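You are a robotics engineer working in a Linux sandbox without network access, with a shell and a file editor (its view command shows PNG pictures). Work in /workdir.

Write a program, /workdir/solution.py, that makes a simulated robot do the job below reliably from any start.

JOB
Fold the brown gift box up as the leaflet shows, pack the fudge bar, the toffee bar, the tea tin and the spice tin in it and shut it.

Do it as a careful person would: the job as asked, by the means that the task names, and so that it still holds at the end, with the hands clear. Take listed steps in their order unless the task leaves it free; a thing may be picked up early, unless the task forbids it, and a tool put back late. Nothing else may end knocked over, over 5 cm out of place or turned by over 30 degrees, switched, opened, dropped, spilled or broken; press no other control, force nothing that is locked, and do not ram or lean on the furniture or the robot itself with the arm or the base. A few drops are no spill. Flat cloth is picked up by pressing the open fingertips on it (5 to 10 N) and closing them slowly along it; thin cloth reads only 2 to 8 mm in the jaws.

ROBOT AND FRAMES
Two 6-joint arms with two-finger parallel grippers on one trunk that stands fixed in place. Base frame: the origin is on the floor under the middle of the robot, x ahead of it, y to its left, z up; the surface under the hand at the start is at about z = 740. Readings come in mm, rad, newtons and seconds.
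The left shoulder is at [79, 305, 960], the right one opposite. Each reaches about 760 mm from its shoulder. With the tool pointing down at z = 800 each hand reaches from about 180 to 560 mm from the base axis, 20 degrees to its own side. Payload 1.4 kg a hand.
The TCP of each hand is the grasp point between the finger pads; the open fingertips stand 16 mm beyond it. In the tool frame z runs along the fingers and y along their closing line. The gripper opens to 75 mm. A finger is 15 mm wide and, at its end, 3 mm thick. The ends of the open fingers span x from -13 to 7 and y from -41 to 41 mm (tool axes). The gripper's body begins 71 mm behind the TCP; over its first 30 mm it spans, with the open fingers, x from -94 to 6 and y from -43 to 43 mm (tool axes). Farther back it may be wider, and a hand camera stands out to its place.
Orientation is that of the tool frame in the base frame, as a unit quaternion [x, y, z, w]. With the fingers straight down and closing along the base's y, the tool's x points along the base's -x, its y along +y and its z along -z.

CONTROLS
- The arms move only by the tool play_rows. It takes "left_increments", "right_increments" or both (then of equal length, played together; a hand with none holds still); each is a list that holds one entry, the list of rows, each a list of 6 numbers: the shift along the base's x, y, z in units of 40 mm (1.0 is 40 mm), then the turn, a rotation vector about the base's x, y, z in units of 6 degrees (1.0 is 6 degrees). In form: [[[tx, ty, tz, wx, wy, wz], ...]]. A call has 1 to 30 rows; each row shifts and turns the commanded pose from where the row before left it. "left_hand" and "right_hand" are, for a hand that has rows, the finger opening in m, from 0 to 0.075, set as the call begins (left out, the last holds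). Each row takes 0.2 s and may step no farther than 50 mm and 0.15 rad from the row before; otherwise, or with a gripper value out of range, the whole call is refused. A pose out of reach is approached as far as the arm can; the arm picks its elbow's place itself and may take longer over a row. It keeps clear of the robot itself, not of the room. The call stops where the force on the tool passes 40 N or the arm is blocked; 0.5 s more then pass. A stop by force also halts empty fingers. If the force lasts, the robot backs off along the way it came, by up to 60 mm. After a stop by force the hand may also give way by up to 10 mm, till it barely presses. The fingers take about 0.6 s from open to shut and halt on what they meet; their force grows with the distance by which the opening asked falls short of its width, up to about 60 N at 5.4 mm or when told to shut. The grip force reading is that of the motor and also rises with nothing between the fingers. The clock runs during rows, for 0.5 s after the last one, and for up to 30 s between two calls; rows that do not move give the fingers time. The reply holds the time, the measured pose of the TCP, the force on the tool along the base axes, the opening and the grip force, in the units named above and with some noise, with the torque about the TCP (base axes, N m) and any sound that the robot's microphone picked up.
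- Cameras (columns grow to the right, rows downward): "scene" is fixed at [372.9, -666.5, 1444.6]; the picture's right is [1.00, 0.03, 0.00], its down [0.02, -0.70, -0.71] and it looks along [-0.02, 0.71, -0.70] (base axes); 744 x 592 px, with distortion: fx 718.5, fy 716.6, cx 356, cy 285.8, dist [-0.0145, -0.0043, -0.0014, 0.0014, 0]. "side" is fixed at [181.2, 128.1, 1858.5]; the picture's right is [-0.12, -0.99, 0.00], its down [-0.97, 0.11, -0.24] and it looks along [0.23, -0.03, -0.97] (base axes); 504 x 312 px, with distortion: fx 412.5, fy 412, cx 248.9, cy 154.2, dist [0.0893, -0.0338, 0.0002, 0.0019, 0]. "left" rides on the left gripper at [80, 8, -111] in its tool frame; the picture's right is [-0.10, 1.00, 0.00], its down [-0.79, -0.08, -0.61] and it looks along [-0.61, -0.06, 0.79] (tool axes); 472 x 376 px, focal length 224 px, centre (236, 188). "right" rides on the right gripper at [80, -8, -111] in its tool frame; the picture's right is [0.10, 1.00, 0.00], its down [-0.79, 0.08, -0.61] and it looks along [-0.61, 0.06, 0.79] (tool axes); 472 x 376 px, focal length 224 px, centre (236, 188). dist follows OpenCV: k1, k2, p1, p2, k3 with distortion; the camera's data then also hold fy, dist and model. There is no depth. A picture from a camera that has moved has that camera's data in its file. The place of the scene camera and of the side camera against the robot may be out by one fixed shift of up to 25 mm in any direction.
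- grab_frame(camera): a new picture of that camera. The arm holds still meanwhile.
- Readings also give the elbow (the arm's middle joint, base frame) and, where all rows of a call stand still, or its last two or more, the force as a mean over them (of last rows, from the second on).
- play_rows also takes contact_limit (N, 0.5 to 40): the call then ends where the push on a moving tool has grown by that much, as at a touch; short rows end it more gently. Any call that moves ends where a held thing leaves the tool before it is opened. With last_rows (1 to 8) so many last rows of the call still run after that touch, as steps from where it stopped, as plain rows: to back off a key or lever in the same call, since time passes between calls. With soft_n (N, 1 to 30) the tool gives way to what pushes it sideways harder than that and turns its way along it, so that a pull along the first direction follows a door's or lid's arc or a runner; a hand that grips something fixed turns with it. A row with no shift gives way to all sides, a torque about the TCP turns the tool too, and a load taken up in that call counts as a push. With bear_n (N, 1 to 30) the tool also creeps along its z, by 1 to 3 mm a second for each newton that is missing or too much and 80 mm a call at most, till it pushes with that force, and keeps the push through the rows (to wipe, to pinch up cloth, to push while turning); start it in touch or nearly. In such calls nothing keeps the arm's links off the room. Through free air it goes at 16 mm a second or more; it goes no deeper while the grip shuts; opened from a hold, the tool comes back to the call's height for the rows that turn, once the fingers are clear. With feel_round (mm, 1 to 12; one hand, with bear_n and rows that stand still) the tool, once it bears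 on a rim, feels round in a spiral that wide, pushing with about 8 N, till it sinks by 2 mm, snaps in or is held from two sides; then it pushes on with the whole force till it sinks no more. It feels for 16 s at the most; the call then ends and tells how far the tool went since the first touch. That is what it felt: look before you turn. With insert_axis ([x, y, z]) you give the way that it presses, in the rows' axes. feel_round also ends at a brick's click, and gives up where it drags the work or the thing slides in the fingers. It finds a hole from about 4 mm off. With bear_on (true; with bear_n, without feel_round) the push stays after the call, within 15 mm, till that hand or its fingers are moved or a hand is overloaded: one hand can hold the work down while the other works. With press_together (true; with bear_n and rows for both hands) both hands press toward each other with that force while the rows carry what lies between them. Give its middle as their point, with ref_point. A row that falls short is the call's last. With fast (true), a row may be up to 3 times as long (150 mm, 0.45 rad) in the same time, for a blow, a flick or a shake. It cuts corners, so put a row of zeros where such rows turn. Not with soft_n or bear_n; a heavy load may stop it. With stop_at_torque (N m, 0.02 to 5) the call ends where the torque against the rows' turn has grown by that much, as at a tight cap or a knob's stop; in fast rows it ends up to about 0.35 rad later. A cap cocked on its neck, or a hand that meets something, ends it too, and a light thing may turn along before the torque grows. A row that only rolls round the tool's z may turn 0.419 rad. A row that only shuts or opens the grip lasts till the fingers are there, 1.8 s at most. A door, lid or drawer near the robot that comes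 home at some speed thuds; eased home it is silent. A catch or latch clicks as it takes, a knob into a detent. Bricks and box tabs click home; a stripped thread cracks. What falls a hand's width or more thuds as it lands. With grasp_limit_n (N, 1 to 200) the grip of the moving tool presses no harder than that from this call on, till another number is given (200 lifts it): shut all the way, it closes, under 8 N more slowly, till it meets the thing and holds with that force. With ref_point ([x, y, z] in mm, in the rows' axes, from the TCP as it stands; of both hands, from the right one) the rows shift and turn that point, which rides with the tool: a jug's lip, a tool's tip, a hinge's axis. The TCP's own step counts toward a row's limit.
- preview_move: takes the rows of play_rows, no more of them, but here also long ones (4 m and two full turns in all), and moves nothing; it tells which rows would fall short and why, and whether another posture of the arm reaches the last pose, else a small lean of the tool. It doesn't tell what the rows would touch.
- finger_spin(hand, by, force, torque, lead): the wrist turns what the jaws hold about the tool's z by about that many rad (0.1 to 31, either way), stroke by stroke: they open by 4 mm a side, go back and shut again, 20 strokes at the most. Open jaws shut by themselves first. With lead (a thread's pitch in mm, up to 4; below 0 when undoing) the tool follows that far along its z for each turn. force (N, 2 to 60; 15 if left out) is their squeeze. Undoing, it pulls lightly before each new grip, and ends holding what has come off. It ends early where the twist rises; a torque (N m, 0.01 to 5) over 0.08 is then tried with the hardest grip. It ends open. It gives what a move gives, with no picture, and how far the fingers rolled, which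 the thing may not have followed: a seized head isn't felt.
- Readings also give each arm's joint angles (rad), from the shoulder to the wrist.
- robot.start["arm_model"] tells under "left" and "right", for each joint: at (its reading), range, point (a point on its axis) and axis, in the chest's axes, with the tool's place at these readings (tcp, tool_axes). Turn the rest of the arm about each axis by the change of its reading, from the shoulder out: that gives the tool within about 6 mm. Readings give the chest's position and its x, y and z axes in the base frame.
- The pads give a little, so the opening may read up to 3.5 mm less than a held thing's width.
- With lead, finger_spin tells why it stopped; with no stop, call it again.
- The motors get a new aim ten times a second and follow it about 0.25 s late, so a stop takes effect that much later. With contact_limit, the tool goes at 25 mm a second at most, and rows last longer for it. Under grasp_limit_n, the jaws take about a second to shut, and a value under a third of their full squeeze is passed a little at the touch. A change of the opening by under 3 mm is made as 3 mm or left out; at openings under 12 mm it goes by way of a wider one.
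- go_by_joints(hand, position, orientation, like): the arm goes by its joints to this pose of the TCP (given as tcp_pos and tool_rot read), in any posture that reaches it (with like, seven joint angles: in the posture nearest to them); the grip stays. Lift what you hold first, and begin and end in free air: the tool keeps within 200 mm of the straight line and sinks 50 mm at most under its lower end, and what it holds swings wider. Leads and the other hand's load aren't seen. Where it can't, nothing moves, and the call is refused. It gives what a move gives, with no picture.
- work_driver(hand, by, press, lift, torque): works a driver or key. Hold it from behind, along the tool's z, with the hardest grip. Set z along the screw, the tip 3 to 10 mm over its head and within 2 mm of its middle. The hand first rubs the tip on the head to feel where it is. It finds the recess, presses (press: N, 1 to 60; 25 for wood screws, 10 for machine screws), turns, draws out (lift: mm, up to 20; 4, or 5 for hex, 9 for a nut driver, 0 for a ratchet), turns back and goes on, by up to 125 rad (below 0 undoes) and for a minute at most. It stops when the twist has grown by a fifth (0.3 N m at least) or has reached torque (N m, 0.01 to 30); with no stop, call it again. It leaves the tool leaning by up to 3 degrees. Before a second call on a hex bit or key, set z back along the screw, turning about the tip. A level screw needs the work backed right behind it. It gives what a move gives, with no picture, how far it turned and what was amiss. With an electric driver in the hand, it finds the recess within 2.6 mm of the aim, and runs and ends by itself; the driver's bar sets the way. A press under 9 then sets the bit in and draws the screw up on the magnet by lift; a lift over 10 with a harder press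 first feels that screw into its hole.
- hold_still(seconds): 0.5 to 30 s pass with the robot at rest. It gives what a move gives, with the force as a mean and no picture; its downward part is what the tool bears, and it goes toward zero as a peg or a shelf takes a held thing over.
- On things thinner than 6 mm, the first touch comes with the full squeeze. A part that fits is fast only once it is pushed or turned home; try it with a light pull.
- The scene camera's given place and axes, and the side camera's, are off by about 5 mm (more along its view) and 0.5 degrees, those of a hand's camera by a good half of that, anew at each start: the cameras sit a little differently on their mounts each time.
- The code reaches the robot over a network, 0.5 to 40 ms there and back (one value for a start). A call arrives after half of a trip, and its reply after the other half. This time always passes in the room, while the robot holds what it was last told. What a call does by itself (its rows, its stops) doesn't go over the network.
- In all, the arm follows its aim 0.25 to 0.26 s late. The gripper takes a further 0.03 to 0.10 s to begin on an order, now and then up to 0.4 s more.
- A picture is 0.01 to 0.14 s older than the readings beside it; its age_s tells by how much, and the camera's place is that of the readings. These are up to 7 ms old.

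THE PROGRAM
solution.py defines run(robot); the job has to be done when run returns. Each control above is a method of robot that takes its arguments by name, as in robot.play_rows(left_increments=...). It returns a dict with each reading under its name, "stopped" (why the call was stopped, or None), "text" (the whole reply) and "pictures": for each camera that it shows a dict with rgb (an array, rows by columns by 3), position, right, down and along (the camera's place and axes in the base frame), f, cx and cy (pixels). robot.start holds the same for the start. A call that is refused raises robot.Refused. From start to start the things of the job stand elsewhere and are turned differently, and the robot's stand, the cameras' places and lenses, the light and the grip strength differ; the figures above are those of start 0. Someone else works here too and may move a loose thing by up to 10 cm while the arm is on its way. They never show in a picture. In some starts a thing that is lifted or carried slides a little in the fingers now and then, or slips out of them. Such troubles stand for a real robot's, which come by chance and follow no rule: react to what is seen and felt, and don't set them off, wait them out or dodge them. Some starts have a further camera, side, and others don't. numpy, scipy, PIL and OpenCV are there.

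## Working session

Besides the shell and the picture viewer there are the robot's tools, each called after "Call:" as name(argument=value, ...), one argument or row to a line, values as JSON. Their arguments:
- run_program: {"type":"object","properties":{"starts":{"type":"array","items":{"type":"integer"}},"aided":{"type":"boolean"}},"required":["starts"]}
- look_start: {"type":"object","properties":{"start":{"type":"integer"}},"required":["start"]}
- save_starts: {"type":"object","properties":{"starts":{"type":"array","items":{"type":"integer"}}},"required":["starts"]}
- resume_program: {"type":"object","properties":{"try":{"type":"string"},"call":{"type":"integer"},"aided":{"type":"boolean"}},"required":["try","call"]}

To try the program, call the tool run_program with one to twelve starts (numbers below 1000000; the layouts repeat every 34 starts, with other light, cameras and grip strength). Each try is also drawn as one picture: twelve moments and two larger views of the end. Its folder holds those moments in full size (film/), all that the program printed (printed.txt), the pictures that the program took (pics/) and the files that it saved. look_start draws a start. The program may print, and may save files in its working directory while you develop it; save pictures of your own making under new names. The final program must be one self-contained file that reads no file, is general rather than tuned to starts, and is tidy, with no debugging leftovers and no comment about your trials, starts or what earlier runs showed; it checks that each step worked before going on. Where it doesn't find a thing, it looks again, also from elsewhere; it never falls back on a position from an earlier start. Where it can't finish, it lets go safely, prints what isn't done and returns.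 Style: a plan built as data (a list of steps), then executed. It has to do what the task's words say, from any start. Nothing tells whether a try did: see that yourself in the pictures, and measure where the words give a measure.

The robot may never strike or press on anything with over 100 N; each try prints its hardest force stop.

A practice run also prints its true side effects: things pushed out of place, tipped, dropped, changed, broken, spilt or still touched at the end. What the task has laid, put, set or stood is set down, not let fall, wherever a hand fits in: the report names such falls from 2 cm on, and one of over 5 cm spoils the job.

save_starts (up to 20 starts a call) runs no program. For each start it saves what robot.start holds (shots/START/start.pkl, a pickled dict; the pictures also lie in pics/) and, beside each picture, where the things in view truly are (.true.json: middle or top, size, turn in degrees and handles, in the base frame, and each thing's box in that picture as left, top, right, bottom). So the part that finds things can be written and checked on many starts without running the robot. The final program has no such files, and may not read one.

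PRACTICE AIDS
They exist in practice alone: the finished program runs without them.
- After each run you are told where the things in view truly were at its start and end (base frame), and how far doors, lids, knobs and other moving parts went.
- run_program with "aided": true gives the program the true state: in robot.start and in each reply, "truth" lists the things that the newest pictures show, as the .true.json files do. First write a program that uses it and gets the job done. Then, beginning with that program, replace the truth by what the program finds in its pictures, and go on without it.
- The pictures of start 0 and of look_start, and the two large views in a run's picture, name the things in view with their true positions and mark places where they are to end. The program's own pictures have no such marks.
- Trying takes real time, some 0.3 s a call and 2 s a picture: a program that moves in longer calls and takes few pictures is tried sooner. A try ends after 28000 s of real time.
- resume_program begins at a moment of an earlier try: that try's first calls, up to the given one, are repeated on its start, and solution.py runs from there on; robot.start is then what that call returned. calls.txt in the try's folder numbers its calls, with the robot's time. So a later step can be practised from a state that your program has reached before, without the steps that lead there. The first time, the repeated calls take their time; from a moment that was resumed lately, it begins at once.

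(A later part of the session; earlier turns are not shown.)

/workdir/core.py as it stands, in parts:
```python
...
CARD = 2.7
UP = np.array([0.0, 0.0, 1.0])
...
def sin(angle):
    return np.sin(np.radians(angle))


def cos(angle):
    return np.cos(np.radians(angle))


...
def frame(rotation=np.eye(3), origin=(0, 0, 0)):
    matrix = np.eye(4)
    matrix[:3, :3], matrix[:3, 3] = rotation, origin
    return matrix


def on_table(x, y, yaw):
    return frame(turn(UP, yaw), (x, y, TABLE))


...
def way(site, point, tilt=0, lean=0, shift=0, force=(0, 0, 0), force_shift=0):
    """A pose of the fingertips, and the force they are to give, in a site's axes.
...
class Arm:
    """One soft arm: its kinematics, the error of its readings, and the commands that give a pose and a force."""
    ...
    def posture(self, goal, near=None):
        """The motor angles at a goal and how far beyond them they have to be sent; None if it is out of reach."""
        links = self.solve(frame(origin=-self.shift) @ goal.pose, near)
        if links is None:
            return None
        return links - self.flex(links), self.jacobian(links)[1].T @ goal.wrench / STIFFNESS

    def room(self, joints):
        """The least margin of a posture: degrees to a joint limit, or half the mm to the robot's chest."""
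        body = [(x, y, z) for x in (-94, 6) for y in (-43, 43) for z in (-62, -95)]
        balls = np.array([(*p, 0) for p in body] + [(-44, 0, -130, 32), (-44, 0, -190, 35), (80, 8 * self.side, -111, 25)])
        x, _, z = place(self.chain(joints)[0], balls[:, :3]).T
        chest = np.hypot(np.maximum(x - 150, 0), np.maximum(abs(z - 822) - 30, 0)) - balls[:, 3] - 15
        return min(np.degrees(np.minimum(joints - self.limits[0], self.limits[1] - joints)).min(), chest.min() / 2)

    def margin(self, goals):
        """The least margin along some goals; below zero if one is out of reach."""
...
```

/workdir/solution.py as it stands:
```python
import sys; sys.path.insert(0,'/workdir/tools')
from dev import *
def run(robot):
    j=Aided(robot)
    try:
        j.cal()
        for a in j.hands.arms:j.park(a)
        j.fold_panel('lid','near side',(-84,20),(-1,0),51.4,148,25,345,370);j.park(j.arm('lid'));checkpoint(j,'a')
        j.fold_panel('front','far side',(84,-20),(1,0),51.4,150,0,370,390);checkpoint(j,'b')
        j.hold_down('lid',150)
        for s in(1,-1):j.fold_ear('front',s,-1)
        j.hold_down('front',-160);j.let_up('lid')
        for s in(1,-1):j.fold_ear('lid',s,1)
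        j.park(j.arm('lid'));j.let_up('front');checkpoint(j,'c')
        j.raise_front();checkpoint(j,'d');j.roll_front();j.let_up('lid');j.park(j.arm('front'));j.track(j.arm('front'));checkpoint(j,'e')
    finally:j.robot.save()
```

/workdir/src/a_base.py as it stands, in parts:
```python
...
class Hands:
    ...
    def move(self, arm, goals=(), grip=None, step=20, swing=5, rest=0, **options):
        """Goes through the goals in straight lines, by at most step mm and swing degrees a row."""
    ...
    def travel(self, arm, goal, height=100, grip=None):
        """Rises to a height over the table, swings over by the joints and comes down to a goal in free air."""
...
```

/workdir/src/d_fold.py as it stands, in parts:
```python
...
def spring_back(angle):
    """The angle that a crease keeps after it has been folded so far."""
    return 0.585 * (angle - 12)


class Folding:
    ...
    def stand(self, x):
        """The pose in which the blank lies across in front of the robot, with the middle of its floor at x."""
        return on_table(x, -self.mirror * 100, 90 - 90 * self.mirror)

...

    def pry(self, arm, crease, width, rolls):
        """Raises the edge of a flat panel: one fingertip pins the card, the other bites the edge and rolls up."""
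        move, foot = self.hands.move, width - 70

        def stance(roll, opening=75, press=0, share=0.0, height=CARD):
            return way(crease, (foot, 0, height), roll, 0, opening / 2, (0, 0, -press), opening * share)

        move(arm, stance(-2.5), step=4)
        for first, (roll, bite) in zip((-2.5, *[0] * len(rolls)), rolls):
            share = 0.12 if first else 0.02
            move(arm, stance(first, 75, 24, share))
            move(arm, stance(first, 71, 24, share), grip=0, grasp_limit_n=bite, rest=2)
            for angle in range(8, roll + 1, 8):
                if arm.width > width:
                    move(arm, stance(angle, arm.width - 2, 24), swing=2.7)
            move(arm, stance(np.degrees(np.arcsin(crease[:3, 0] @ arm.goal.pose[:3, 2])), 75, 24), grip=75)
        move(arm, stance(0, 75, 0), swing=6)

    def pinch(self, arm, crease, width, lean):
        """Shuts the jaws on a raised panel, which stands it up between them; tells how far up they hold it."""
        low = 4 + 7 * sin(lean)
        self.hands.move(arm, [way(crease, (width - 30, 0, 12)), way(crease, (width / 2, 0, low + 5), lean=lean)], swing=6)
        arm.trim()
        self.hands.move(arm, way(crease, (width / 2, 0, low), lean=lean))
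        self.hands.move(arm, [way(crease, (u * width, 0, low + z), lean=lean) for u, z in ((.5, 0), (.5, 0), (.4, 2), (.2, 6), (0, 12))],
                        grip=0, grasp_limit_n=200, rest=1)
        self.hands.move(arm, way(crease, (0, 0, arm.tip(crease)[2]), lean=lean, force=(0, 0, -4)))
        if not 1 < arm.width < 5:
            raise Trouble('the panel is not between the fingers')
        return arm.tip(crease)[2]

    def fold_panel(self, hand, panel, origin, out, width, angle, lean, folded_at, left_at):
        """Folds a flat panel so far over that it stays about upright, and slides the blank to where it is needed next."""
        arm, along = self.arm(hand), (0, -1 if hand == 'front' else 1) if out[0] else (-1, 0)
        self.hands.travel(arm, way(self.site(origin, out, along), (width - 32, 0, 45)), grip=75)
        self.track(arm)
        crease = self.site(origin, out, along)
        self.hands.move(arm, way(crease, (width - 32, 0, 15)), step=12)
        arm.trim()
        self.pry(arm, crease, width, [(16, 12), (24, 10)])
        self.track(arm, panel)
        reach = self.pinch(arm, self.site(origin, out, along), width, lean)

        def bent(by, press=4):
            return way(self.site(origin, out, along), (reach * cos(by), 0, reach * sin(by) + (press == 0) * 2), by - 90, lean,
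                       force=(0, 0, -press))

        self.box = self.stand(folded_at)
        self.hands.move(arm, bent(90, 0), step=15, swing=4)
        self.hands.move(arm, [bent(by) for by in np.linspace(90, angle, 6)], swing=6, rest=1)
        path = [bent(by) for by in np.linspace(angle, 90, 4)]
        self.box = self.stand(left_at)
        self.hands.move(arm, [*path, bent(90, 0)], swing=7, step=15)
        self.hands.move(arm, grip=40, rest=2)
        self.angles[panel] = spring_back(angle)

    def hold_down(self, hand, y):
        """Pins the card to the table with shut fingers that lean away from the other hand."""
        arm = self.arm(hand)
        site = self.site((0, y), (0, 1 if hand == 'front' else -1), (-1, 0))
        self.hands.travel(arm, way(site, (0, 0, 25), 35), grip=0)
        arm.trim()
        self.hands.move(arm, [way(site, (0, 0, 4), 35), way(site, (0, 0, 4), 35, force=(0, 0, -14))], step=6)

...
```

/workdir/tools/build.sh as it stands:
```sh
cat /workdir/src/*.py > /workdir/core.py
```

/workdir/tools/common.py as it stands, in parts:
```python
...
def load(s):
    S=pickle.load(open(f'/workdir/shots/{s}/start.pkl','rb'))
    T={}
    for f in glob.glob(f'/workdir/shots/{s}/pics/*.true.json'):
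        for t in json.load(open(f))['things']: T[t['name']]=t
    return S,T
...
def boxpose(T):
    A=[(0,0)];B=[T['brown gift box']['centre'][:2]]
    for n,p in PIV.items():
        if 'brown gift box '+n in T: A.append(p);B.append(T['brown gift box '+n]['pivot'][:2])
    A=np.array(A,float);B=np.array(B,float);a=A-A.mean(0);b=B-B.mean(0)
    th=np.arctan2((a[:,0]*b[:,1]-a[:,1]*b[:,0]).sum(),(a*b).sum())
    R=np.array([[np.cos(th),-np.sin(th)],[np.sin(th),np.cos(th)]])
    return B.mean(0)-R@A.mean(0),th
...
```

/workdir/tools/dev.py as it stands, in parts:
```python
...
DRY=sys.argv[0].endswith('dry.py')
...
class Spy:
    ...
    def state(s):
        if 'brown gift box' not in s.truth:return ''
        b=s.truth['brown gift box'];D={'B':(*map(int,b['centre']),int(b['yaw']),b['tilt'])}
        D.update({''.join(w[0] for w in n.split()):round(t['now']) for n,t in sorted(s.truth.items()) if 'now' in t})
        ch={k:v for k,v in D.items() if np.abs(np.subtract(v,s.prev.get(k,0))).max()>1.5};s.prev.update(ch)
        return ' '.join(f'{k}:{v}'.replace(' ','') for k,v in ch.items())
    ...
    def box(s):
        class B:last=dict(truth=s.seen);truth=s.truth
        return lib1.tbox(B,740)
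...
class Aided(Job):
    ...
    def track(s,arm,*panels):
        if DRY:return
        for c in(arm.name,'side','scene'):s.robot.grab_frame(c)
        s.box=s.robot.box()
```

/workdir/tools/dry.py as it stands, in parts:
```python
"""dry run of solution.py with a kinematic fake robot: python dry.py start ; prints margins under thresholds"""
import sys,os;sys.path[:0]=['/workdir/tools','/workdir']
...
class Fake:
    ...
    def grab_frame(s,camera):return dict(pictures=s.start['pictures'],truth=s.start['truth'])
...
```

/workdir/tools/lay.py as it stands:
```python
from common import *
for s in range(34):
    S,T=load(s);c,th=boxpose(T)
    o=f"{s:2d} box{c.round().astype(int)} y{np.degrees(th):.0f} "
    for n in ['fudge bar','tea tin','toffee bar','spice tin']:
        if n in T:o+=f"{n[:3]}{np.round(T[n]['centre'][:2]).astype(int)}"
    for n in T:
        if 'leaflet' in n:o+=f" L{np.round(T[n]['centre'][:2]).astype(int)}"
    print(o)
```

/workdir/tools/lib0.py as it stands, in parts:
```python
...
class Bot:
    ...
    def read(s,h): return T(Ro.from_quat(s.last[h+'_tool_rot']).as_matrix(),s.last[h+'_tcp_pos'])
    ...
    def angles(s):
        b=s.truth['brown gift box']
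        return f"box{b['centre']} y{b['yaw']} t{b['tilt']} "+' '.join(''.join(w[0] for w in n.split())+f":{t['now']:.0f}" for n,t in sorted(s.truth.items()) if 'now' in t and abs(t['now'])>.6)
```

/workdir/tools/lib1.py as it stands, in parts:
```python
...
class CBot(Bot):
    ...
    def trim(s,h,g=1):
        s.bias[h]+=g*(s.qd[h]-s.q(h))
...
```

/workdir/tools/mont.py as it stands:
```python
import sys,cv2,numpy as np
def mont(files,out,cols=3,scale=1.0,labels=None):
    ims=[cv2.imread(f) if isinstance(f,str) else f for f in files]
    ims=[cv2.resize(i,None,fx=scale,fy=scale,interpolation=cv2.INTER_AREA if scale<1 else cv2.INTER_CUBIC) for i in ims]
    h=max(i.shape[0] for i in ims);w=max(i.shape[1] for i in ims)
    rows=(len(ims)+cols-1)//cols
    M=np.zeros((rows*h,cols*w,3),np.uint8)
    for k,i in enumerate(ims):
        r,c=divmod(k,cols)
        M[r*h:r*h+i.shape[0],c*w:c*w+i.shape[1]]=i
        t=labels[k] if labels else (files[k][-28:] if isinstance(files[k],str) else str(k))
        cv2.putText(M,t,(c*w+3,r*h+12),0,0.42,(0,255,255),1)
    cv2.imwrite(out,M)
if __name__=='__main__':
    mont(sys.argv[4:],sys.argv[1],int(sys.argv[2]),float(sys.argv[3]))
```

View /workdir/start0/pics/000_scene.png

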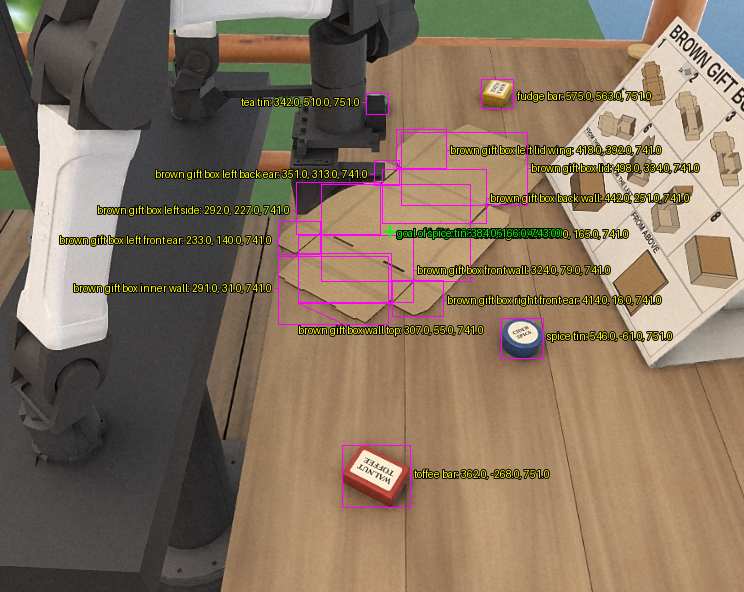

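```bash
cd /workdir/tools; python lay.py; cat common.py vis0.py calrun.py
```

```text
 0 box[383 165] y-34 fud[575 563]tea[342 510]tof[ 362 -268]spi[546 -61]
 1 box[458 -47] y164 fud[434 311]tea[653 342]tof[ 523 -346]spi[ 677 -462]
 2 box[421  43] y151 fud[523 282]tea[349 321]tof[ 469 -391]spi[ 268 -333]
 3 box[462  22] y156 fud[470 487]tea[396 354]tof[ 231 -288]spi[ 506 -376]
 4 box[339 127] y154 fud[376 493]tea[523 450]tof[ 472 -189]spi[ 418 -327]
 5 box[489 120] y-32 fud[473 496]tea[424 387]tof[ 409 -186]spi[ 551 -314]
 6 box[408 -57] y-20 fud[543 381]tea[266 134]tof[ 337 -446]spi[ 412 -334]
 7 box[481 -55] y30 fud[610 298]tea[431 411]tof[ 407 -373]spi[ 439 -282]
 8 box[443 122] y18 fud[390 560]tea[482 494]tof[ 482 -229]spi[ 469 -140]
 9 box[439 117] y164 fud[443 497]tea[572 417]tof[ 547 -190]spi[ 453 -269]
10 box[396 134] y5 fud[525 446]tea[316 513]tof[ 386 -196]spi[ 367 -388]
11 box[454  37] y-153 fud[328 367]tea[450 433]tof[ 347 -279]spi[ 282 -441]
12 box[460  65] y143 fud[503 307]tea[629 309]tof[ 711 -298]spi[ 515 -340]
13 box[456  40] y-44 fud[650 379]tea[437 303]tof[ 365 -286]spi[ 550 -225]
14 box[468 -61] y145 fud[551 259]tea[422 381]tof[ 445 -437]spi[ 279 -388]
15 box[549  63] y25 fud[437 422]tea[615 491]tof[ 390 -151]spi[ 478 -276]
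16 box[434 -24] y-7 fud[488 325]tea[492 403]tof[ 454 -302]spi[ 334 -289]
17 box[385 202] y150 fud[375 422]tea[279 452]tof[ 291 -214]spi[ 353 -451]
18 box[452 -73] y-165 fud[564 143]tea[370 235]tof[ 315 -590]spi[ 342 -382]
19 box[469 -20] y148 fud[361 397]tea[483 259]tof[ 453 -414]spi[ 586 -231]
20 box[459  28] y48 fud[487 278]tea[353 413]tof[ 346 -325]spi[ 557 -270]
21 box[533  31] y156 fud[437 340]tea[367 173]tof[ 411 -438]spi[ 700 -419]
22 box[440 135] y-6 fud[446 559]tea[564 519]tof[ 464 -282]spi[ 589 -371]
23 box[ 448 -107] y131 fud[370 169]tea[560 312]tof[ 633 -474]spi[ 479 -371]
24 box[443 -66] y-18 fud[248 272]tea[239 129]tof[227   3]spi[ 407 -312]
25 box[471 -63] y176 fud[666 297]tea[347 211]tof[ 664 -343]spi[ 379 -465]
26 box[ 348 -187] y35 fud[336 348]tea[432 145]tof[ 555 -441]spi[ 475 -520]
27 box[421  -4] y-18 fud[394 432]tea[482 534]tof[ 358 -247]spi[ 613 -233]
28 box[ 527 -128] y-13 fud[509 274]tea[387 255]tof[ 545 -390]spi[ 543 -512]
29 box[509  11] y-159 fud[394 327]tea[601 456]tof[ 450 -472]spi[ 397 -260]
30 box[ 481 -158] y25 fud[454 221]tea[366 258]tof[ 404 -383]spi[ 684 -438]
31 box[443 -77] y-156 fud[290 290]tea[267 110]tof[ 432 -444]spi[ 526 -572]
32 box[392  22] y170 fud[337 372]tea[390 271]tof[ 591 -284]spi[ 385 -361]
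33 box[ 447 -149] y17 fud[290 205]tea[267 280]tof[ 212 -143]spi[ 227 -434]
import json,glob,pickle,numpy as np,cv2
def load(s):
    S=pickle.load(open(f'/workdir/shots/{s}/start.pkl','rb'))
    T={}
    for f in glob.glob(f'/workdir/shots/{s}/pics/*.true.json'):
        for t in json.load(open(f))['things']: T[t['name']]=t
    return S,T
PIV={'back wall':(0,79.1),'front wall':(0,-79.1),'inner wall':(0,-136.8),'left back ear':(-110.3,75.8),'left front ear':(-110.3,-75.7),'left lid wing':(-79.5,204.5),'left side':(-84,0),'lid':(0,130.1),'lid flap':(0,278.2),'right back ear':(110.3,75.8),'right front ear':(110.3,-75.7),'right lid wing':(79.5,204.5),'right side':(84,0),'wall top':(0,-130.1)}
def boxpose(T):
    A=[(0,0)];B=[T['brown gift box']['centre'][:2]]
    for n,p in PIV.items():
        if 'brown gift box '+n in T: A.append(p);B.append(T['brown gift box '+n]['pivot'][:2])
    A=np.array(A,float);B=np.array(B,float);a=A-A.mean(0);b=B-B.mean(0)
    th=np.arctan2((a[:,0]*b[:,1]-a[:,1]*b[:,0]).sum(),(a*b).sum())
    R=np.array([[np.cos(th),-np.sin(th)],[np.sin(th),np.cos(th)]])
    return B.mean(0)-R@A.mean(0),th
def proj(c,P):
    P=np.asarray(P,float)-c['position']
    z=P@np.asarray(c['along']);x=P@np.asarray(c['right'])/z;y=P@np.asarray(c['down'])/z
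    if 'dist' in c:
        k1,k2,p1,p2,k3=c['dist'];r=x*x+y*y;g=1+k1*r+k2*r*r+k3*r**3
        x,y=x*g+2*p1*x*y+p2*(r+2*x*x),y*g+p1*(r+2*y*y)+2*p2*x*y
    return np.stack([c['cx']+c['f']*x,c['cy']+c.get('fy',c['f'])*y],-1)
import numpy as np,cv2
from lib0 import *
from scipy.ndimage import map_coordinates as mc
TH=2.7
half=[(0,-184.7),(28,-184.7),(29.5,-187.5),(61.5,-187.5),(63,-184.7),(78,-184.7),(81,-130.1),(85.5,-130.1),(86,-134),(122,-134),(133,-114),(133,-76),(135.4,-76),(135.4,76),(133,76),(133,114),(122,133),(86,133),None,(79.5,135),(86,137),(96,143),(105,152),(114,165),(122,182),(122,254),(79.5,270),(79.5,278),(74,278),(63,320),(0,320)]
def samples(step=5):
    P=[];N=[];K=[]
    def seg(a,b,k,m=2.5):
        a=np.array(a,float);b=np.array(b,float);L=np.linalg.norm(b-a)
        if L<7:return
        d=(b-a)/L
        for t in np.linspace(m,L-m,max(1,int(L/step))):
            for s in(1,-1):
                p=a+d*t;P.append([s*p[0],p[1],TH]);N.append([s*d[1],-d[0],0]);K.append(k)
    for a,b in zip(half,half[1:]):
        if a and b: seg(a,b,0)
    seg((28,-72.3),(64,-72.3),1);seg((85,-80),(85,-129),1);seg((85,80),(85,129),1)
    for a,b in [((84,-74),(84,74)),((0,79.1),(82,79.1)),((0,130.1),(78,130.1)),((0,-79.1),(24,-79.1)),((79.5,138),(79.5,268)),((0,278.2),(72,278.2)),((88,75.8),(131,75.8)),((88,-75.8),(131,-75.8))]: seg(a,b,2)
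    return np.array(P),np.array(N),np.array(K)
SP,SN,SK=samples()
def campose(c): 
    R=np.stack([c['right'],c['down'],c['along']],1);return T(Ro.from_matrix(R).as_matrix(),c['position'])
def pix(c,P):
    z=np.maximum(P[...,2],1);x=P[...,0]/z;y=P[...,1]/z
    if 'dist' in c:
        k1,k2,p1,p2,k3=c['dist'];r=x*x+y*y;g=1+k1*r+k2*r*r+k3*r**3
        x,y=x*g+2*p1*x*y+p2*(r+2*x*x),y*g+p1*(r+2*y*y)+2*p2*x*y
    return np.stack([c['cx']+c['f']*x-.5,c['cy']+c.get('fy',c['f'])*y-.5],-1)
def feats(c):
    l=np.log(cv2.GaussianBlur(c['rgb'].astype(np.float32),(0,0),.8)+4)
    ch=2.6*l[...,1]-1.6*l[...,0]-l[...,2];sat=l[...,0]-l[...,2]
    bad=(cv2.GaussianBlur(sat,(0,0),1.5)<.3).astype(np.uint8)
    bad=cv2.dilate(cv2.morphologyEx(bad,cv2.MORPH_OPEN,np.ones((5,5))),np.ones((5,5)))
    return ch,l[...,1],bad.astype(np.float32)
def fit(c,M,ranges=(30,22,14,9,6,4,4),sel=None):
    """M: box->camera"""
    ch,lum,bad=feats(c);M0=M.copy()
    for R in ranges:
        P=SP.copy();eye=inv(M)[:3,3]
        P[(SK==0)&(((eye-P)*SN).sum(1)>0),2]=0
        Q=ap(M,P);u=pix(c,Q);D=np.cross(SN,[0,0,1.])
        t=pix(c,ap(M,P+D))-u;t/=np.linalg.norm(t,axis=1)[:,None]+1e-9;n=t[:,::-1]*[1,-1]
        sc=((pix(c,ap(M,P+SN))-u)*n).sum(1);n*=np.sign(sc)[:,None];sc=abs(sc)
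        ok=(Q[:,2]>30)&(u[:,0]>3)&(u[:,1]>3)&(u[:,0]<ch.shape[1]-4)&(u[:,1]<ch.shape[0]-4)&((SK<2)|(R<10))
        if sel is not None: ok&=sel
        I=np.nonzero(ok)[0];w=8;s=np.arange(-R-w,R+w+1)
        g=u[I,None,None]+n[I,None,None]*s[None,:,None,None]+t[I,None,None]*np.arange(-2,3)[None,None,:,None]*1.2
        get=lambda im: mc(im,[g[...,1],g[...,0]],order=1,mode='nearest').mean(2)
        a,L,B=get(ch),get(lum),get(bad)
        win=lambda x: np.lib.stride_tricks.sliding_window_view(x,2*w+1,1)
        x=np.arange(-w,w+1);sg=3 if R>10 else 1.5
        k=-x*np.exp(-x*x/2/sg**2);k/=k[k>0].sum()
        r0=win(a)@k/.08
        sg=np.clip(sc[I]*1.8,1,3)[:,None];k=(x*x/sg**2-1)*np.exp(-x*x/2/sg**2);k-=k.mean(1,keepdims=True);k/=np.abs(k).sum(1,keepdims=True)/2
        r1=np.einsum('nsk,nk->ns',win(L),k)
        r=np.where(SK[I,None]==0,r0,r1/np.where(SK[I,None]==1,.25,.04))
        r[win(B)[...,w-3:w+4].max(2)>.3]=0
        j=(r*(1-.3*(np.arange(-R,R+1)/R)**2)).argmax(1);good=(j>0)&(j<2*R);j=np.clip(j,1,2*R-1);ii=np.arange(len(I))
        pk=r[ii,j];d=j-R+np.clip(.5*(r[ii,j-1]-r[ii,j+1])/np.minimum(r[ii,j-1]-2*pk+r[ii,j+1],-1e-6),-1,1)
        good&=(pk>.35)&(r[ii,j-1]!=0)&(r[ii,j+1]!=0)
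        I=I[good];tg=u[I]+n[I]*d[good,None];wt=np.clip(pk[good],0,1)
        for it in range(6):
            Q=ap(M,P[I]);uu=pix(c,Q);e=((tg-uu)*n[I]).sum(1)
            G=np.stack([((pix(c,Q+v*.1)-uu)*n[I]).sum(1)*10 for v in np.eye(3)],1);c0=np.array([0,0,140.])
            J=np.c_[G,np.cross(Q-c0,G)];W=wt/(1+(e/max(.6,R/6))**2)
            d6=np.linalg.solve(J.T@(J*W[:,None])+np.diag([1]*3+[5e3]*3)*R*R*.01,J.T@(W*e))
            Rr=Ro.from_rotvec(d6[3:]).as_matrix();M=T(Rr,c0-Rr@c0+d6[:3])@M
    return M,dict(I=I,e=e,mm=e/sc[I],n=int((abs(e)<1).sum()),of=int(ok.sum()),tg=tg)
def draw(c,M,k=1):
    im=cv2.resize(c['rgb'][...,::-1],None,fx=k,fy=k)
    for u in pix(c,ap(M,SP)):
        if abs(u).max()<1e4: cv2.circle(im,tuple(int(round(v)) for v in (u+.5)*k-.5),0,(255,0,0),-1)
    return im
from lib1 import *
import os
def calrun(robot):
    """truth-based calibration, cached per start"""
    key='/workdir/tmp/cal_%d_%d.pkl'%tuple(np.round(np.array(robot.start['left_tcp_pos'][:2])*10))
    b=Bot(robot)
    if os.path.exists(key):return key,b
    B=tbox(b,740);D=[];home=dict(b.cmd)
    park={h:T(frame([0,0,-1],[-1,-.5*g,0]),[300,g*430,960]) for h,g in zip(H,(1,-1))}
    b.move(**park,step=45)
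    for h,g in zip(H,(1,-1)):
        k=b.kin[h];base=np.array([60,300*g,740.]);q=b.q(h)
        c=min((ap(B,[0,Y,0]) for Y in range(-40,130,20)),key=lambda p:abs(np.linalg.norm(p-base)-430));r=unit(c-base);t=np.cross([0,0,1],r)
        for out,side,spin,dist in[(15,0,0,230),(15,25,-50,230),(40,20,-90,220),(20,-20,-70,230),(45,-15,0,230),(20,-25,60,220),(40,0,95,230),(20,20,60,200)]:
            R=frame(r*np.tan(np.radians(out))+t*np.tan(np.radians(side))-[0,0,1],-r)@rot([0,0,1],spin)
            G=T(R,c-R@(np.array([80,0,-111])+dist*np.array([-sd(15),0,cd(15)])));G[2,3]=max(G[2,3],830)
            qq,e=k.ik(G,q)
            if e>1:continue
            q=qq;b.move(**{h:G},step=45,turn=8,rest=1);p=b.snap(h);C=campose(p)
            M,inf=fit(p,inv(C)@B) if type(robot).__name__!='Fake' else (inv(C)@B,dict(n=99,of=99))
            print(h,inf['n'],inf['of'],end='; ')
            if inf['n']>50:D.append((h,{n:v for n,v in b.last.items() if n!='truth'},C,B@inv(M)))
        b.move(**{h:park[h]},step=45,turn=8)
    if type(robot).__name__=='Fake':key='/workdir/tmp/fake.pkl'
    pickle.dump(D,open(key,'wb'));return key,b
def cbot(robot):
    key,b0=calrun(robot);st=robot.start
    class R:
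        start={**b0.last,'arm_model':st['arm_model'],'truth':st['truth']}
        def __getattr__(s,n):return getattr(robot,n)
    b=CBot(R(),key);b.cmd=b0.cmd;b.B=tbox(b,740);print(b.x);return b
```

```bash
cd /workdir; sh tools/build.sh; cat > tmp/scan1.py <<'E'
import sys;sys.path[:0]=['/workdir','/workdir/tools']
from core import *
from common import load
S,_=load(32);a=Arm('right',S)
def site(box,origin,out,along):return box@frame(np.array([[*out,0],[*along,0],UP]).T,(*origin,0))
def best(s,lean):
    near=None;b=0
    for by in range(90,166,5):
        g=way(s,(22*cos(by),0,22*sin(by)),by-90,lean,force=(0,0,-4))
        p=a.posture(g,near)
        if p is None or a.room(p[0])<4:break
        near=p[0];b=by
    return b
for nm,o in(('near',-1),('far',1)):
  print(nm)
  for cx in(320,345,370,400,430):
    print(cx,end=': ')
    for y in(-160,-120,-80,-40,0,40):
        s=site(on_table(cx,y,0),(84*o,0),(o,0),(0,-1))
        print('y%d'%y,[best(s,l) for l in(0,15,30)],end=' ')
    print()
E
python tmp/scan1.py; python - <<'E'
import sys;sys.path[:0]=['/workdir/tools']
from common import *
import shutil
S,_=load(32);k='/workdir/tmp/cal_%d_%d.pkl'%tuple(np.round(np.array(S['left_tcp_pos'][:2])*10));print(k)
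import glob;print(glob.glob('/workdir/tmp/cal_*'))
D=pickle.load(open('/workdir/runs/004_start32/cal.pkl','rb'));print(type(D),len(D),type(D[0]),len(D[0]))
E
```

```text
near
320: y-160 [140, 145, 150] y-120 [140, 145, 150] y-80 [135, 145, 150] y-40 [130, 140, 150] y0 [130, 140, 150] y40 [125, 135, 150] 
345: y-160 [135, 140, 145] y-120 [135, 140, 145] y-80 [130, 140, 145] y-40 [130, 140, 145] y0 [125, 135, 145] y40 [120, 135, 145] 
370: y-160 [130, 135, 140] y-120 [130, 135, 140] y-80 [125, 135, 140] y-40 [125, 135, 140] y0 [120, 130, 140] y40 [115, 130, 140] 
400: y-160 [125, 130, 135] y-120 [125, 130, 135] y-80 [125, 130, 135] y-40 [120, 130, 135] y0 [115, 125, 135] y40 [110, 125, 135] 
430: y-160 [125, 125, 130] y-120 [120, 125, 130] y-80 [120, 125, 130] y-40 [115, 125, 130] y0 [110, 120, 130] y40 [105, 115, 130] 
far
320: y-160 [145, 145, 140] y-120 [145, 145, 140] y-80 [145, 145, 145] y-40 [150, 145, 150] y0 [150, 145, 150] y40 [150, 145, 150] 
345: y-160 [155, 145, 140] y-120 [160, 150, 145] y-80 [165, 155, 145] y-40 [165, 160, 150] y0 [165, 160, 155] y40 [165, 160, 160] 
370: y-160 [155, 150, 145] y-120 [160, 150, 145] y-80 [165, 155, 150] y-40 [165, 160, 150] y0 [165, 165, 155] y40 [0, 165, 160] 
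400: y-160 [155, 150, 145] y-120 [160, 155, 150] y-80 [165, 155, 150] y-40 [165, 160, 155] y0 [0, 165, 160] y40 [0, 165, 165] 
430: y-160 [160, 155, 150] y-120 [165, 155, 150] y-80 [165, 160, 155] y-40 [0, 165, 155] y0 [0, 165, 160] y40 [0, 0, 165] 
/workdir/tmp/cal_3126_1120.pkl
['/workdir/tmp/cal_2923_4205.pkl', '/workdir/tmp/cal_2860_1722.pkl']
<class 'list'> 40 <class 'tuple'> 5
```

```bash
cd /workdir; cat > tmp/scan2.py <<'E'
import sys;sys.path[:0]=['/workdir','/workdir/tools']
from core import *
from common import load,boxpose
S,_=load(32);A=[Arm(n,S) for n in('left','right')]
def site(box,origin,out,along):return box@frame(np.array([[*out,0],[*along,0],UP]).T,(*origin,0))
for n in range(34):
    _,T=load(n);p,th=boxpose(T);B=on_table(*p,np.degrees(th));m=1 if B[1,1]>0 else -1;C=on_table(385,-m*100,90-90*m);out=[]
    for lean in(0,15):
      o=[]
      for a,sd,al,off in product(A,(1,-1),(1,-1),(-35,35)):
        s=site(B,(84*sd,off),(sd,0),(0,al));d=site(C,(84*sd,off),(sd,0),(0,al))
        g=[way(s,(-20,0,3),r,lean,37,(0,0,-24)) for r in(0,24)]+[way(s,(26,0,60),0,lean),way(d,(0,0,20),0,lean)]
        o.append((round(a.margin(g)),'front' if a.side!=m else 'lid','far' if sd*m>0 else 'near',al,off))
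      out.append(max(o))
      f=max(x for x in o if x[1]=='front');out.append((f[0],f[2]))
    print(n,*[' '.join(map(str,x))+' |' for x in out])
E
python tmp/scan2.py
```

```text
0 13 lid near 1 35 | -100 near | 26 front far -1 -35 | 26 far |
1 18 lid near 1 35 | 1 near | 38 lid near 1 35 | 7 near |
2 20 lid near 1 35 | 17 near | 35 lid near 1 -35 | 19 near |
3 8 lid near 1 35 | 7 near | 40 lid near 1 35 | 10 near |
4 33 front far -1 -35 | 33 far | 35 front far -1 35 | 35 far |
5 13 lid near 1 35 | -100 near | 11 lid near 1 -35 | -100 near |
6 30 front near -1 -35 | 30 near | 40 front far -1 -35 | 40 far |
7 7 front near -1 -35 | 7 near | 37 lid near 1 35 | 7 near |
8 27 lid near 1 35 | -100 near | 40 lid near 1 35 | -100 near |
9 22 front near -1 -35 | 22 near | 28 lid near 1 35 | 24 near |
10 28 lid near 1 35 | -100 near | 25 lid near 1 -35 | 18 near |
11 22 front near -1 -35 | 22 near | 40 front near -1 -35 | 40 near |
12 14 front near -1 35 | 14 near | 39 lid near 1 35 | 11 near |
13 11 lid near 1 35 | -100 near | 37 front far -1 -35 | 37 far |
14 24 lid near 1 35 | -100 near | 42 lid near 1 35 | -100 near |
15 -100 lid near 1 35 | -100 near | 23 lid near 1 35 | -100 near |
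16 18 front near -1 -35 | 18 near | 35 front near -1 -35 | 35 near |
17 28 front far -1 35 | 28 far | 20 front far -1 35 | 20 far |
18 16 lid near 1 35 | -100 near | 31 front near -1 -35 | 31 near |
19 18 lid near 1 35 | -100 near | 45 lid near 1 35 | -100 near |
20 23 lid near 1 35 | -100 near | 37 lid near 1 -35 | -100 near |
21 -100 lid near 1 35 | -100 near | 16 lid near 1 35 | -100 near |
22 24 lid near 1 35 | -100 near | 28 lid near 1 -35 | 10 near |
23 33 lid near 1 35 | -100 near | 46 lid near 1 -35 | -100 near |
24 24 front near -1 -35 | 24 near | 41 front near -1 -35 | 41 near |
25 14 lid near 1 35 | -100 near | 27 lid near 1 35 | 9 near |
26 28 front far -1 35 | 28 far | 20 front far -1 35 | 20 far |
27 23 front near -1 -35 | 23 near | 37 front near -1 35 | 37 near |
28 7 front near -1 -35 | 7 near | 22 front near -1 -35 | 22 near |
29 -100 lid near 1 35 | -100 near | 29 front near -1 -35 | 29 near |
30 18 front near -1 35 | 18 near | 16 front near -1 35 | 16 near |
31 17 lid near 1 35 | -100 near | 39 front near -1 -35 | 39 near |
32 22 lid near 1 35 | 22 near | 28 lid near 1 -35 | 23 near |
33 23 front near -1 -35 | 23 near | 24 front near -1 35 | 24 near |
```

```bash
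cd /workdir; python - <<'E'
import re
s=open('solution.py').read()
s=s.replace("j.fold_panel('lid','near side',(-84,20),(-1,0),51.4,148,25,345,370)","j.fold_panel('lid','near side',(-84,35),(-1,0),51.4,140,28,335,370)")
s=s.replace("51.4,150,0,370,390","51.4,145,0,370,390")
open('solution.py','w').write(s)
E
python tools/dry.py 13 2>&1 | tail -30
```

```text
time 25
Traceback (most recent call last):
  File "/workdir/tools/dry.py", line 37, in <module>
    try:solution.run(F)
        ~~~~~~~~~~~~^^^
  File "/workdir/solution.py", line 8, in run
    j.fold_panel('lid','near side',(-84,35),(-1,0),51.4,140,28,335,370);j.park(j.arm('lid'));checkpoint(j,'a')
    ~~~~~~~~~~~~^^^^^^^^^^^^^^^^^^^^^^^^^^^^^^^^^^^^^^^^^^^^^^^^^^^^^^^
  File "/workdir/core.py", line 348, in fold_panel
    reach = self.pinch(arm, self.site(origin, out, along), width, lean)
  File "/workdir/core.py", line 328, in pinch
    self.hands.move(arm, [way(crease, (width - 30, 0, 12)), way(crease, (width / 2, 0, low + 5), lean=lean)], swing=6)
    ~~~~~~~~~~~~~~~^^^^^^^^^^^^^^^^^^^^^^^^^^^^^^^^^^^^^^^^^^^^^^^^^^^^^^^^^^^^^^^^^^^^^^^^^^^^^^^^^^^^^^^^^^^^^^^^^^^
  File "/workdir/core.py", line 244, in move
    row = arm.advance(Way(between(last.pose, goal.pose, share), last.wrench + change * share))
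  File "/workdir/core.py", line 212, in advance
    raise Trouble(f'the {self.name} hand cannot reach')
core.Trouble: the left hand cannot reach
```

```bash
cd /workdir; python - <<'E'
s=open('src/d_fold.py').read()
a=s.index("    def fold_panel(");b=s.index("    def hold_down(")
s=s[:a]+'''    def take_panel(self, hand, panel, origin, out, width, lean):
        """Pinches a panel, after prying it up if it lies flat; gives the hand's way for each angle of the fold."""
        arm, along = self.arm(hand), (0, -1 if hand == 'front' else 1) if out[0] else (-1, 0)
        self.hands.travel(arm, way(self.site(origin, out, along), (width - 32, 0, 60)), height=70, grip=75)
        self.track(arm, panel)
        if self.angles[panel] < 14:
            crease = self.site(origin, out, along)
            self.hands.move(arm, way(crease, (width - 32, 0, 15)), step=15)
            arm.trim()
            self.pry(arm, crease, width, [(16, 12), (24, 10)])
            self.track(arm, panel)
        reach = self.pinch(arm, self.site(origin, out, along), width, lean)
        return lambda by, press=4: way(self.site(origin, out, along), (reach * cos(by), 0, reach * sin(by) + (press == 0) * 2),
                                       by - 90, lean, force=(0, 0, -press))

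    def bring_blank(self, x):
        arm, bent = self.arm('lid'), self.take_panel('lid', 'near side', (-84, 35), (-1, 0), 51.4, 0)
        self.box = self.stand(x)
        self.hands.move(arm, bent(90, 0), step=15, swing=4)
        self.hands.move(arm, grip=75, rest=2)

    def fold_panel(self, hand, panel, origin, out, width, angle, lean, folded_at, left_at):
        """Folds a panel so far over that it stays about upright, and slides the blank to where it is needed next."""
        arm, bent = self.arm(hand), self.take_panel(hand, panel, origin, out, width, lean)
        self.box = self.stand(folded_at)
        self.hands.move(arm, bent(90, 0), step=15, swing=4)
        self.hands.move(arm, [bent(by) for by in np.linspace(90, angle, 6)], swing=6, rest=1)
        self.track(arm, panel)
        self.box = self.stand(folded_at)
        path = [bent(by) for by in np.linspace(angle, 90, 4)]
        self.box = self.stand(left_at)
        self.hands.move(arm, [*path, bent(90, 0)], swing=7, step=15)
        self.hands.move(arm, grip=40, rest=2)
        self.angles[panel] = spring_back(angle)

'''+s[b:]
open('src/d_fold.py','w').write(s)
s=open('tools/dev.py').read()
s=s.replace("""        if DRY:return
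        for c in(arm.name,'side','scene'):s.robot.grab_frame(c)
        s.box=s.robot.box()
""","""        if DRY:
            for p in panels:s.angles[p]=s.angles.get(p,-16)+16
            return
        for c in(arm.name,'side','scene'):s.robot.grab_frame(c)
        s.box=s.robot.box()
        for n,t in s.robot.truth.items():
            if 'now' in t:s.angles[n.replace('lid ','').replace('right','far' if s.mirror>0 else 'near').replace('left','near' if s.mirror>0 else 'far')]=t['now']
        print('   look',s.robot.state(),file=s.robot.tr)
""")
open('tools/dev.py','w').write(s)
s=open('solution.py').read()
s=s.replace("        j.fold_panel('lid'","        j.bring_blank(335)\n        j.fold_panel('lid'")
open('solution.py','w').write(s)
E
sh tools/build.sh; python tools/dry.py 13 2>&1 | tail -30; grep -n "def tbox" -A16 tools/lib1.py
```

```text
WARN bring_bla:357 chest 23 left finger
WARN travel:282<take_pane chest 3 left finger
WARN pinch:328<take_pane chest 0 left finger
WARN pinch:330<take_pane chest 0 left finger
WARN pinch:331<take_pane chest 22 left body
WARN raise_fro:414 arms 35 right j5 j5
WARN raise_fro:415 arms 35 right j5 j5
time 180
97:def tbox(b,z=742):
98-    t=b.last.get('truth',[]);D={x['name'].replace('brown gift box ',''):x for x in t}
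99-    from common import PIV
100-    A=[(0,0)];Q=[b.truth['brown gift box']['centre'][:2]]
101-    for n,p in PIV.items():
102-        if n in D and D[n]['pivot'][2]<743: A.append(p);Q.append(D[n]['pivot'][:2])
103-    if len(A)<4: return T(rot([0,0,1],b.truth['brown gift box']['yaw']),[*Q[0],z])
104-    A=np.array(A,float);Q=np.array(Q,float);a=A-A.mean(0);q=Q-Q.mean(0)
105-    R=rot([0,0,1],np.degrees(np.arctan2((a[:,0]*q[:,1]-a[:,1]*q[:,0]).sum(),(a*q).sum())))
106-    return T(R,[*(Q.mean(0)-R[:2,:2]@A.mean(0)),z])
```

```bash
cd /workdir; sed -i 's/j.bring_blank(335)/j.bring_blank(372)/; s/51.4,140,28,335,370/51.4,140,28,342,370/' solution.py; python tools/dry.py 13 2>&1 | tail -30; grep -n "def parts" -A22 tools/lib1.py
```

```text
WARN raise_fro:414 arms 35 right j5 j5
WARN raise_fro:415 arms 35 right j5 j5
time 180
41:def parts(k,q,h,w=75):
42-    M,A,P=k.fk(q,True);sg=1 if h=='left' else -1;W=ap(M,[-44,0,-166])
43-    return dict(finger=ap(M,finger(w)),body=ap(M,boxpts([-94,-43,-95],[6,43,-62])),motor=ap(M,cyl([-44,0,-95],[-44,0,-195],30)),cam=ap(M,[[80,8*sg,-111]]),
44-      j5=cyl(W-A[4]*30*0+ (P[4]-W),W+(P[4]-W)*2.4,30),j4=cyl(P[3]-A[3]*35,P[3]+A[3]*35,30),fore=cyl(P[2],P[3],30))
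45-class CBot(Bot):
46-    def __init__(s,robot,cal):
47-        super().__init__(robot);sys.stdout=open('out.txt','w',buffering=1)
48-        D=pickle.load(open(cal,'rb'));s.x={h:calib(s.kin[h],h,[o for o in D if o[0]==h]) for h in H}
49-        s.goal={h:s.true(h) for h in H};s.qd={h:s.q(h) for h in H};s.st={h:np.zeros(6) for h in H};s.bias={h:np.zeros(6) for h in H};s.F={h:np.zeros(3) for h in H};s.ff={h:1 for h in H};s.qc=dict(s.qd);s.hist=[];s.Fat={h:np.array([-1,0,16.]) for h in H}
50-    def true(s,h):
51-        k=s.kin[h];q=s.q(h);x=s.x[h]
52-        return T(np.eye(3),x[12:15])@k.fk(q+np.radians(x[:6]+SAG*grav(k,q)))@inv(k.fk(q))@s.read(h)
53-    def tocmd(s,h,G):
54-        k=s.kin[h];x=s.x[h];off=np.radians(x[:6]+SAG*grav(k,s.qd[h]))
55-        q,e=k.ik(T(np.eye(3),-x[12:15])@G,s.qd[h]+off);q=q-off
56-        if e>2: s.warn('unreachable',h,round(e),np.degrees(q))
57-        s.st[h]=np.clip(s.st[h]+(q-s.qd[h])/np.radians(.15),-1,1);s.qd[h]=q
58-        J=k.jac(q)[1];s.qc[h]=q+LAG*s.st[h]*s.ff[h]+s.bias[h]+J.T@np.r_[s.F[h],np.cross(G[:3,:3]@s.Fat[h],s.F[h])]/1000/KP
59-        return k.fk(s.qc[h])
60-    def go(s,left=None,right=None,step=25,turn=6,**kw):
61-        P={h:([p] if isinstance(p,np.ndarray) else list(p)) for h,p in zip(H,(left,right)) if p is not None}
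62-        out={h:[] for h in P}
63-        for i in range(max(map(len,P.values()))):
```

Call:
run_program(
  starts=[13],
  aided=true,
)

```text
start 13: the program crashed; ended at 34 s after 28 calls; force stops 0; side effects: none; picture: runs/026_start13/film.png
truly, at the start (base frame, mm): brown gift box middle [456.0, 40.0, 741.0], turned -44.0 degrees; fudge bar middle [650.0, 379.0, 751.0], turned 25.0 degrees; brown gift box inside top [457.0, 41.0, 743.0], turned -44.0 degrees; toffee bar middle [365.0, -286.0, 751.0], turned 74.0 degrees; tea tin middle [437.0, 303.0, 751.0], turned -140.0 degrees; spice tin middle [550.0, -225.0, 751.0], turned 171.0 degrees; brown gift box inner wall middle [343.0, -77.0, 741.0], turned to -0.0 degrees (shut 90.0, open 0.0); brown gift box wall top middle [363.0, -57.0, 741.0], turned to -0.0 degrees (shut 90.0, open 0.0); brown gift box front wall middle [383.0, -36.0, 741.0], turned to -0.0 degrees (shut 90.0, open 0.0); brown gift box right front ear middle [462.0, -112.0, 741.0], turned to -0.0 degrees (shut 90.0, open 0.0); brown gift box left front ear middle [304.0, 40.0, 741.0], turned to -0.0 degrees (shut 90.0, open 0.0); brown gift box left side middle [377.0, 116.0, 741.0], turned to -0.0 degrees (shut 90.0, open 0.0); brown gift box right side middle [535.0, -36.0, 741.0], turned to -0.0 degrees (shut 90.0, open 0.0); brown gift box left back ear middle [449.0, 191.0, 741.0], turned to 0.0 degrees (shut 90.0, open 0.0); brown gift box back wall middle [528.0, 115.0, 741.0], turned to -0.0 degrees (shut 90.0, open 0.0); brown gift box left lid wing middle [528.0, 258.0, 741.0], turned to 0.0 degrees (shut 90.0, open 0.0)
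truly, at the end (base frame, mm): brown gift box middle [478.0, 19.0, 742.0], turned -46.0 degrees; fudge bar middle [650.0, 379.0, 751.0], turned 25.0 degrees; brown gift box inside top [479.0, 20.0, 743.0], turned -46.0 degrees; toffee bar middle [365.0, -286.0, 751.0], turned 74.0 degrees; tea tin middle [437.0, 303.0, 751.0], turned -140.0 degrees; spice tin middle [550.0, -225.0, 751.0], turned 171.0 degrees; brown gift box left side middle [402.0, 97.0, 746.0], turned to 9.1 degrees (shut 90.0, open 0.0); brown gift box left back ear middle [477.0, 170.0, 746.0], turned to 0.0 degrees (shut 90.0, open 0.0); brown gift box back wall middle [553.0, 92.0, 742.0], turned to -0.0 degrees (shut 90.0, open 0.0); brown gift box left front ear middle [327.0, 24.0, 746.0], turned to -0.0 degrees (shut 90.0, open 0.0); brown gift box front wall middle [403.0, -55.0, 742.0], turned to 0.0 degrees (shut 90.0, open 0.0); brown gift box left lid wing middle [558.0, 234.0, 742.0], turned to 0.1 degrees (shut 90.0, open 0.0); brown gift box wall top middle [382.0, -75.0, 742.0], turned to -0.0 degrees (shut 90.0, open 0.0); brown gift box lid middle [624.0, 161.0, 741.0], turned to 0.0 degrees (shut 90.0, open 0.0); brown gift box inner wall middle [362.0, -95.0, 742.0], turned to -0.0 degrees (shut 90.0, open 0.0); brown gift box right side middle [555.0, -60.0, 742.0], turned to -0.0 degrees (shut 90.0, open 0.0)
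truly, parts that move: brown gift box inner wall turns from 90 (shut) to 0 (open) degrees: -0 at the start, -0 to -0 on the way, -0 at the end; brown gift box wall top turns from 90 (shut) to 0 (open) degrees: -0 at the start, -0 to -0 on the way, -0 at the end; brown gift box front wall turns from 90 (shut) to 0 (open) degrees: -0 at the start, -0 to 0.1 on the way, 0 at the end; brown gift box right front ear turns from 90 (shut) to 0 (open) degrees: -0 at the start, -0 to -0 on the way, -0 at the end; brown gift box left front ear turns from 90 (shut) to 0 (open) degrees: -0 at the start, -0 to -0 on the way, -0 at the end; brown gift box left side turns from 90 (shut) to 0 (open) degrees: -0 at the start, -0 to 29 on the way, 9.1 at the end; brown gift box right side turns from 90 (shut) to 0 (open) degrees: -0 at the start, -0 to -0 on the way, -0 at the end; brown gift box left back ear turns from 90 (shut) to 0 (open) degrees: 0 at the start, 0 to 0 on the way, 0 at the end
Traceback (most recent call last):
  File "solution.py", line 8, in run
    j.bring_blank(372)
    ~~~~~~~~~~~~~^^^^^
  File "/workdir/core.py", line 354, in bring_blank
    arm, bent = self.arm('lid'), self.take_panel('lid', 'near side', (-84, 35), (-1, 0), 51.4, 0)
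                                 ~~~~~~~~~~~~~~~^^^^^^^^^^^^^^^^^^^^^^^^^^^^^^^^^^^^^^^^^^^^^^^^^
  File "/workdir/core.py", line 349, in take_panel
    reach = self.pinch(arm, self.site(origin, out, along), width, lean)
  File "/workdir/core.py", line 335, in pinch
    raise Trouble('the panel is not between the fingers')
core.Trouble: the panel is not between the fingers
```

```bash
cd /workdir; cat runs/026_start13/trace.txt; cat tools/v.py
```

```text
2 t4 travel:282<park l e0,0,-1 F2,0,0 w75 B:(456,40,741,-44,0)
3 t7 travel:282<park r e-1,0,0 F1,1,0 w75 
4 t10 travel:282<take_pane l e-2,0,-1 F-3,3,2 w75 
   look 
8 t11 take_pane:345<bring_bla l e-2,0,0 F1,0,0 w75 
9 t13 pry:314<take_pane l e0,0,0 F-1,-1,5 w75 
10 t14 pry:317<take_pane l e-6,2,-5 F0,-1,24 w75 
11 t15 pry:318<take_pane l e-4,1,-4 F-3,0,23 w67 
12 t16 pry:321<take_pane l e-5,0,-3 F-3,2,22 w66 ls:15
13 t18 pry:321<take_pane l e-4,-1,-4 F-1,1,21 w64 ls:25
14 t19 pry:322<take_pane l e-3,1,-4 F2,-2,20 w74 ls:6
15 t20 pry:317<take_pane l e-7,4,-4 F0,-2,20 w75 
16 t22 pry:318<take_pane l e-4,2,-4 F-3,0,23 w66 B:(454,41,741,-44,0) ls:9
17 t23 pry:321<take_pane l e-6,1,-3 F-3,2,22 w65 ls:20
18 t24 pry:321<take_pane l e-6,0,-4 F-2,1,21 w61 ls:26
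19 t26 pry:321<take_pane l e-10,3,-5 F1,-2,20 w48 B:(457,38,741,-44,0) ls:29
20 t28 pry:322<take_pane l e-13,8,-2 F2,-3,18 w74 ls:12
21 t29 pry:323<take_pane l e-3,4,1 F2,-2,-1 w75 B:(460,36,742,-44,0)
   look 
25 t30 pinch:328<take_pane l e1,1,-1 F3,-2,-2 w75 
26 t31 pinch:330<take_pane l e-1,1,1 F0,0,2 w75 
27 t33 pinch:331<take_pane l e0,0,3 F-3,2,1 w0 B:(478,19,742,-46,0) ls:9
28 t34 pinch:333<take_pane l e-2,-2,0 F-2,2,1 w0 
import sys,glob,pickle; sys.path.insert(0,'/workdir/tools')
from mont import mont
import numpy as np,cv2
from common import proj
run=sorted(glob.glob('/workdir/runs/*'))[-1]
cams=sys.argv[1].split(',');sl=eval('np.s_['+sys.argv[2]+']') if len(sys.argv)>2 else np.s_[:]
L=[l for l in pickle.load(open(run+'/log.pkl','rb'))['log'] if l['cam'] in cams]
L=list(np.array(L,object)[sl])
ims=[]
for l in L:
    im=l['pic']['rgb'][...,::-1]
    if l['cam'] in('scene','side'):
        c=np.array(l['truth']['brown gift box']['centre'])+[0,0,40];u=proj(l['pic'],c);k=np.linalg.norm(c-l['pic']['position'])/l['pic']['f']*1.0
        im=cv2.warpAffine(im,np.array([[k,0,236-k*u[0]],[0,k,140-k*u[1]]]),(472,280),flags=cv2.INTER_CUBIC)
    ims.append(im[:280].copy())
mont(ims,'/workdir/tmp/m.png',int(sys.argv[3]) if len(sys.argv)>3 else 3,float(sys.argv[4]) if len(sys.argv)>4 else 1,[l['tag']+' %.0f'%l['last']['time_s'] for l in L])
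```

```bash
cd /workdir; python - <<'E'
s=open('src/d_fold.py').read()
a=s.index("    def pry(");b=s.index("    def pinch(")
s=s[:a]+'''    def pry(self, arm, crease, width, rolls):
        """Raises the edge of a flat panel: one fingertip pins the card, the other bites the edge and rolls up."""
        move, foot = self.hands.move, width - 69

        def stance(roll, opening=75, press=0, brace=0, share=0.0):
            return way(crease, (foot, 0, CARD), roll, 0, opening / 2, (-brace, 0, -press), opening * share)

        move(arm, stance(-2.5), step=6)
        for first, (roll, bite) in zip((-2.5, *[0] * len(rolls)), rolls):
            share = 0.12 if first else 0.02
            move(arm, stance(first, 75, 24, 1, share), grip=75, swing=6)
            move(arm, [stance(first, 75, 24, 2, share), stance(first, 69, 24, bite / 2, share)], grip=0, grasp_limit_n=bite, rest=1)
            for angle in range(8, roll + 1, 8):
                if arm.width > width:
                    move(arm, stance(angle, arm.width - 2, 24, bite / 2), swing=2.7)
            move(arm, stance(np.degrees(np.arcsin(crease[:3, 0] @ arm.goal.pose[:3, 2])), 70, 24, 2), grip=70)
        move(arm, stance(0, 75, 0), swing=6, grip=75)

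'''+s[b:]
s=s.replace("[(16, 12), (24, 10)]","[(16, 12), (32, 10)]")
open('src/d_fold.py','w').write(s)
E
sh tools/build.sh; python tools/dry.py 13 2>&1 | tail -30
```

```text
time 22
Traceback (most recent call last):
  File "/workdir/tools/dry.py", line 37, in <module>
    try:solution.run(F)
        ~~~~~~~~~~~~^^^
  File "/workdir/solution.py", line 8, in run
    j.bring_blank(372)
    ~~~~~~~~~~~~~^^^^^
  File "/workdir/core.py", line 354, in bring_blank
    arm, bent = self.arm('lid'), self.take_panel('lid', 'near side', (-84, 35), (-1, 0), 51.4, 0)
                                 ~~~~~~~~~~~~~~~^^^^^^^^^^^^^^^^^^^^^^^^^^^^^^^^^^^^^^^^^^^^^^^^^
  File "/workdir/core.py", line 347, in take_panel
    self.pry(arm, crease, width, [(16, 12), (32, 10)])
    ~~~~~~~~^^^^^^^^^^^^^^^^^^^^^^^^^^^^^^^^^^^^^^^^^^
  File "/workdir/core.py", line 321, in pry
    move(arm, stance(angle, arm.width - 2, 24, bite / 2), swing=2.7)
    ~~~~^^^^^^^^^^^^^^^^^^^^^^^^^^^^^^^^^^^^^^^^^^^^^^^^^^^^^^^^^^^^
  File "/workdir/core.py", line 244, in move
    row = arm.advance(Way(between(last.pose, goal.pose, share), last.wrench + change * share))
  File "/workdir/core.py", line 212, in advance
    raise Trouble(f'the {self.name} hand cannot reach')
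core.Trouble: the left hand cannot reach
```

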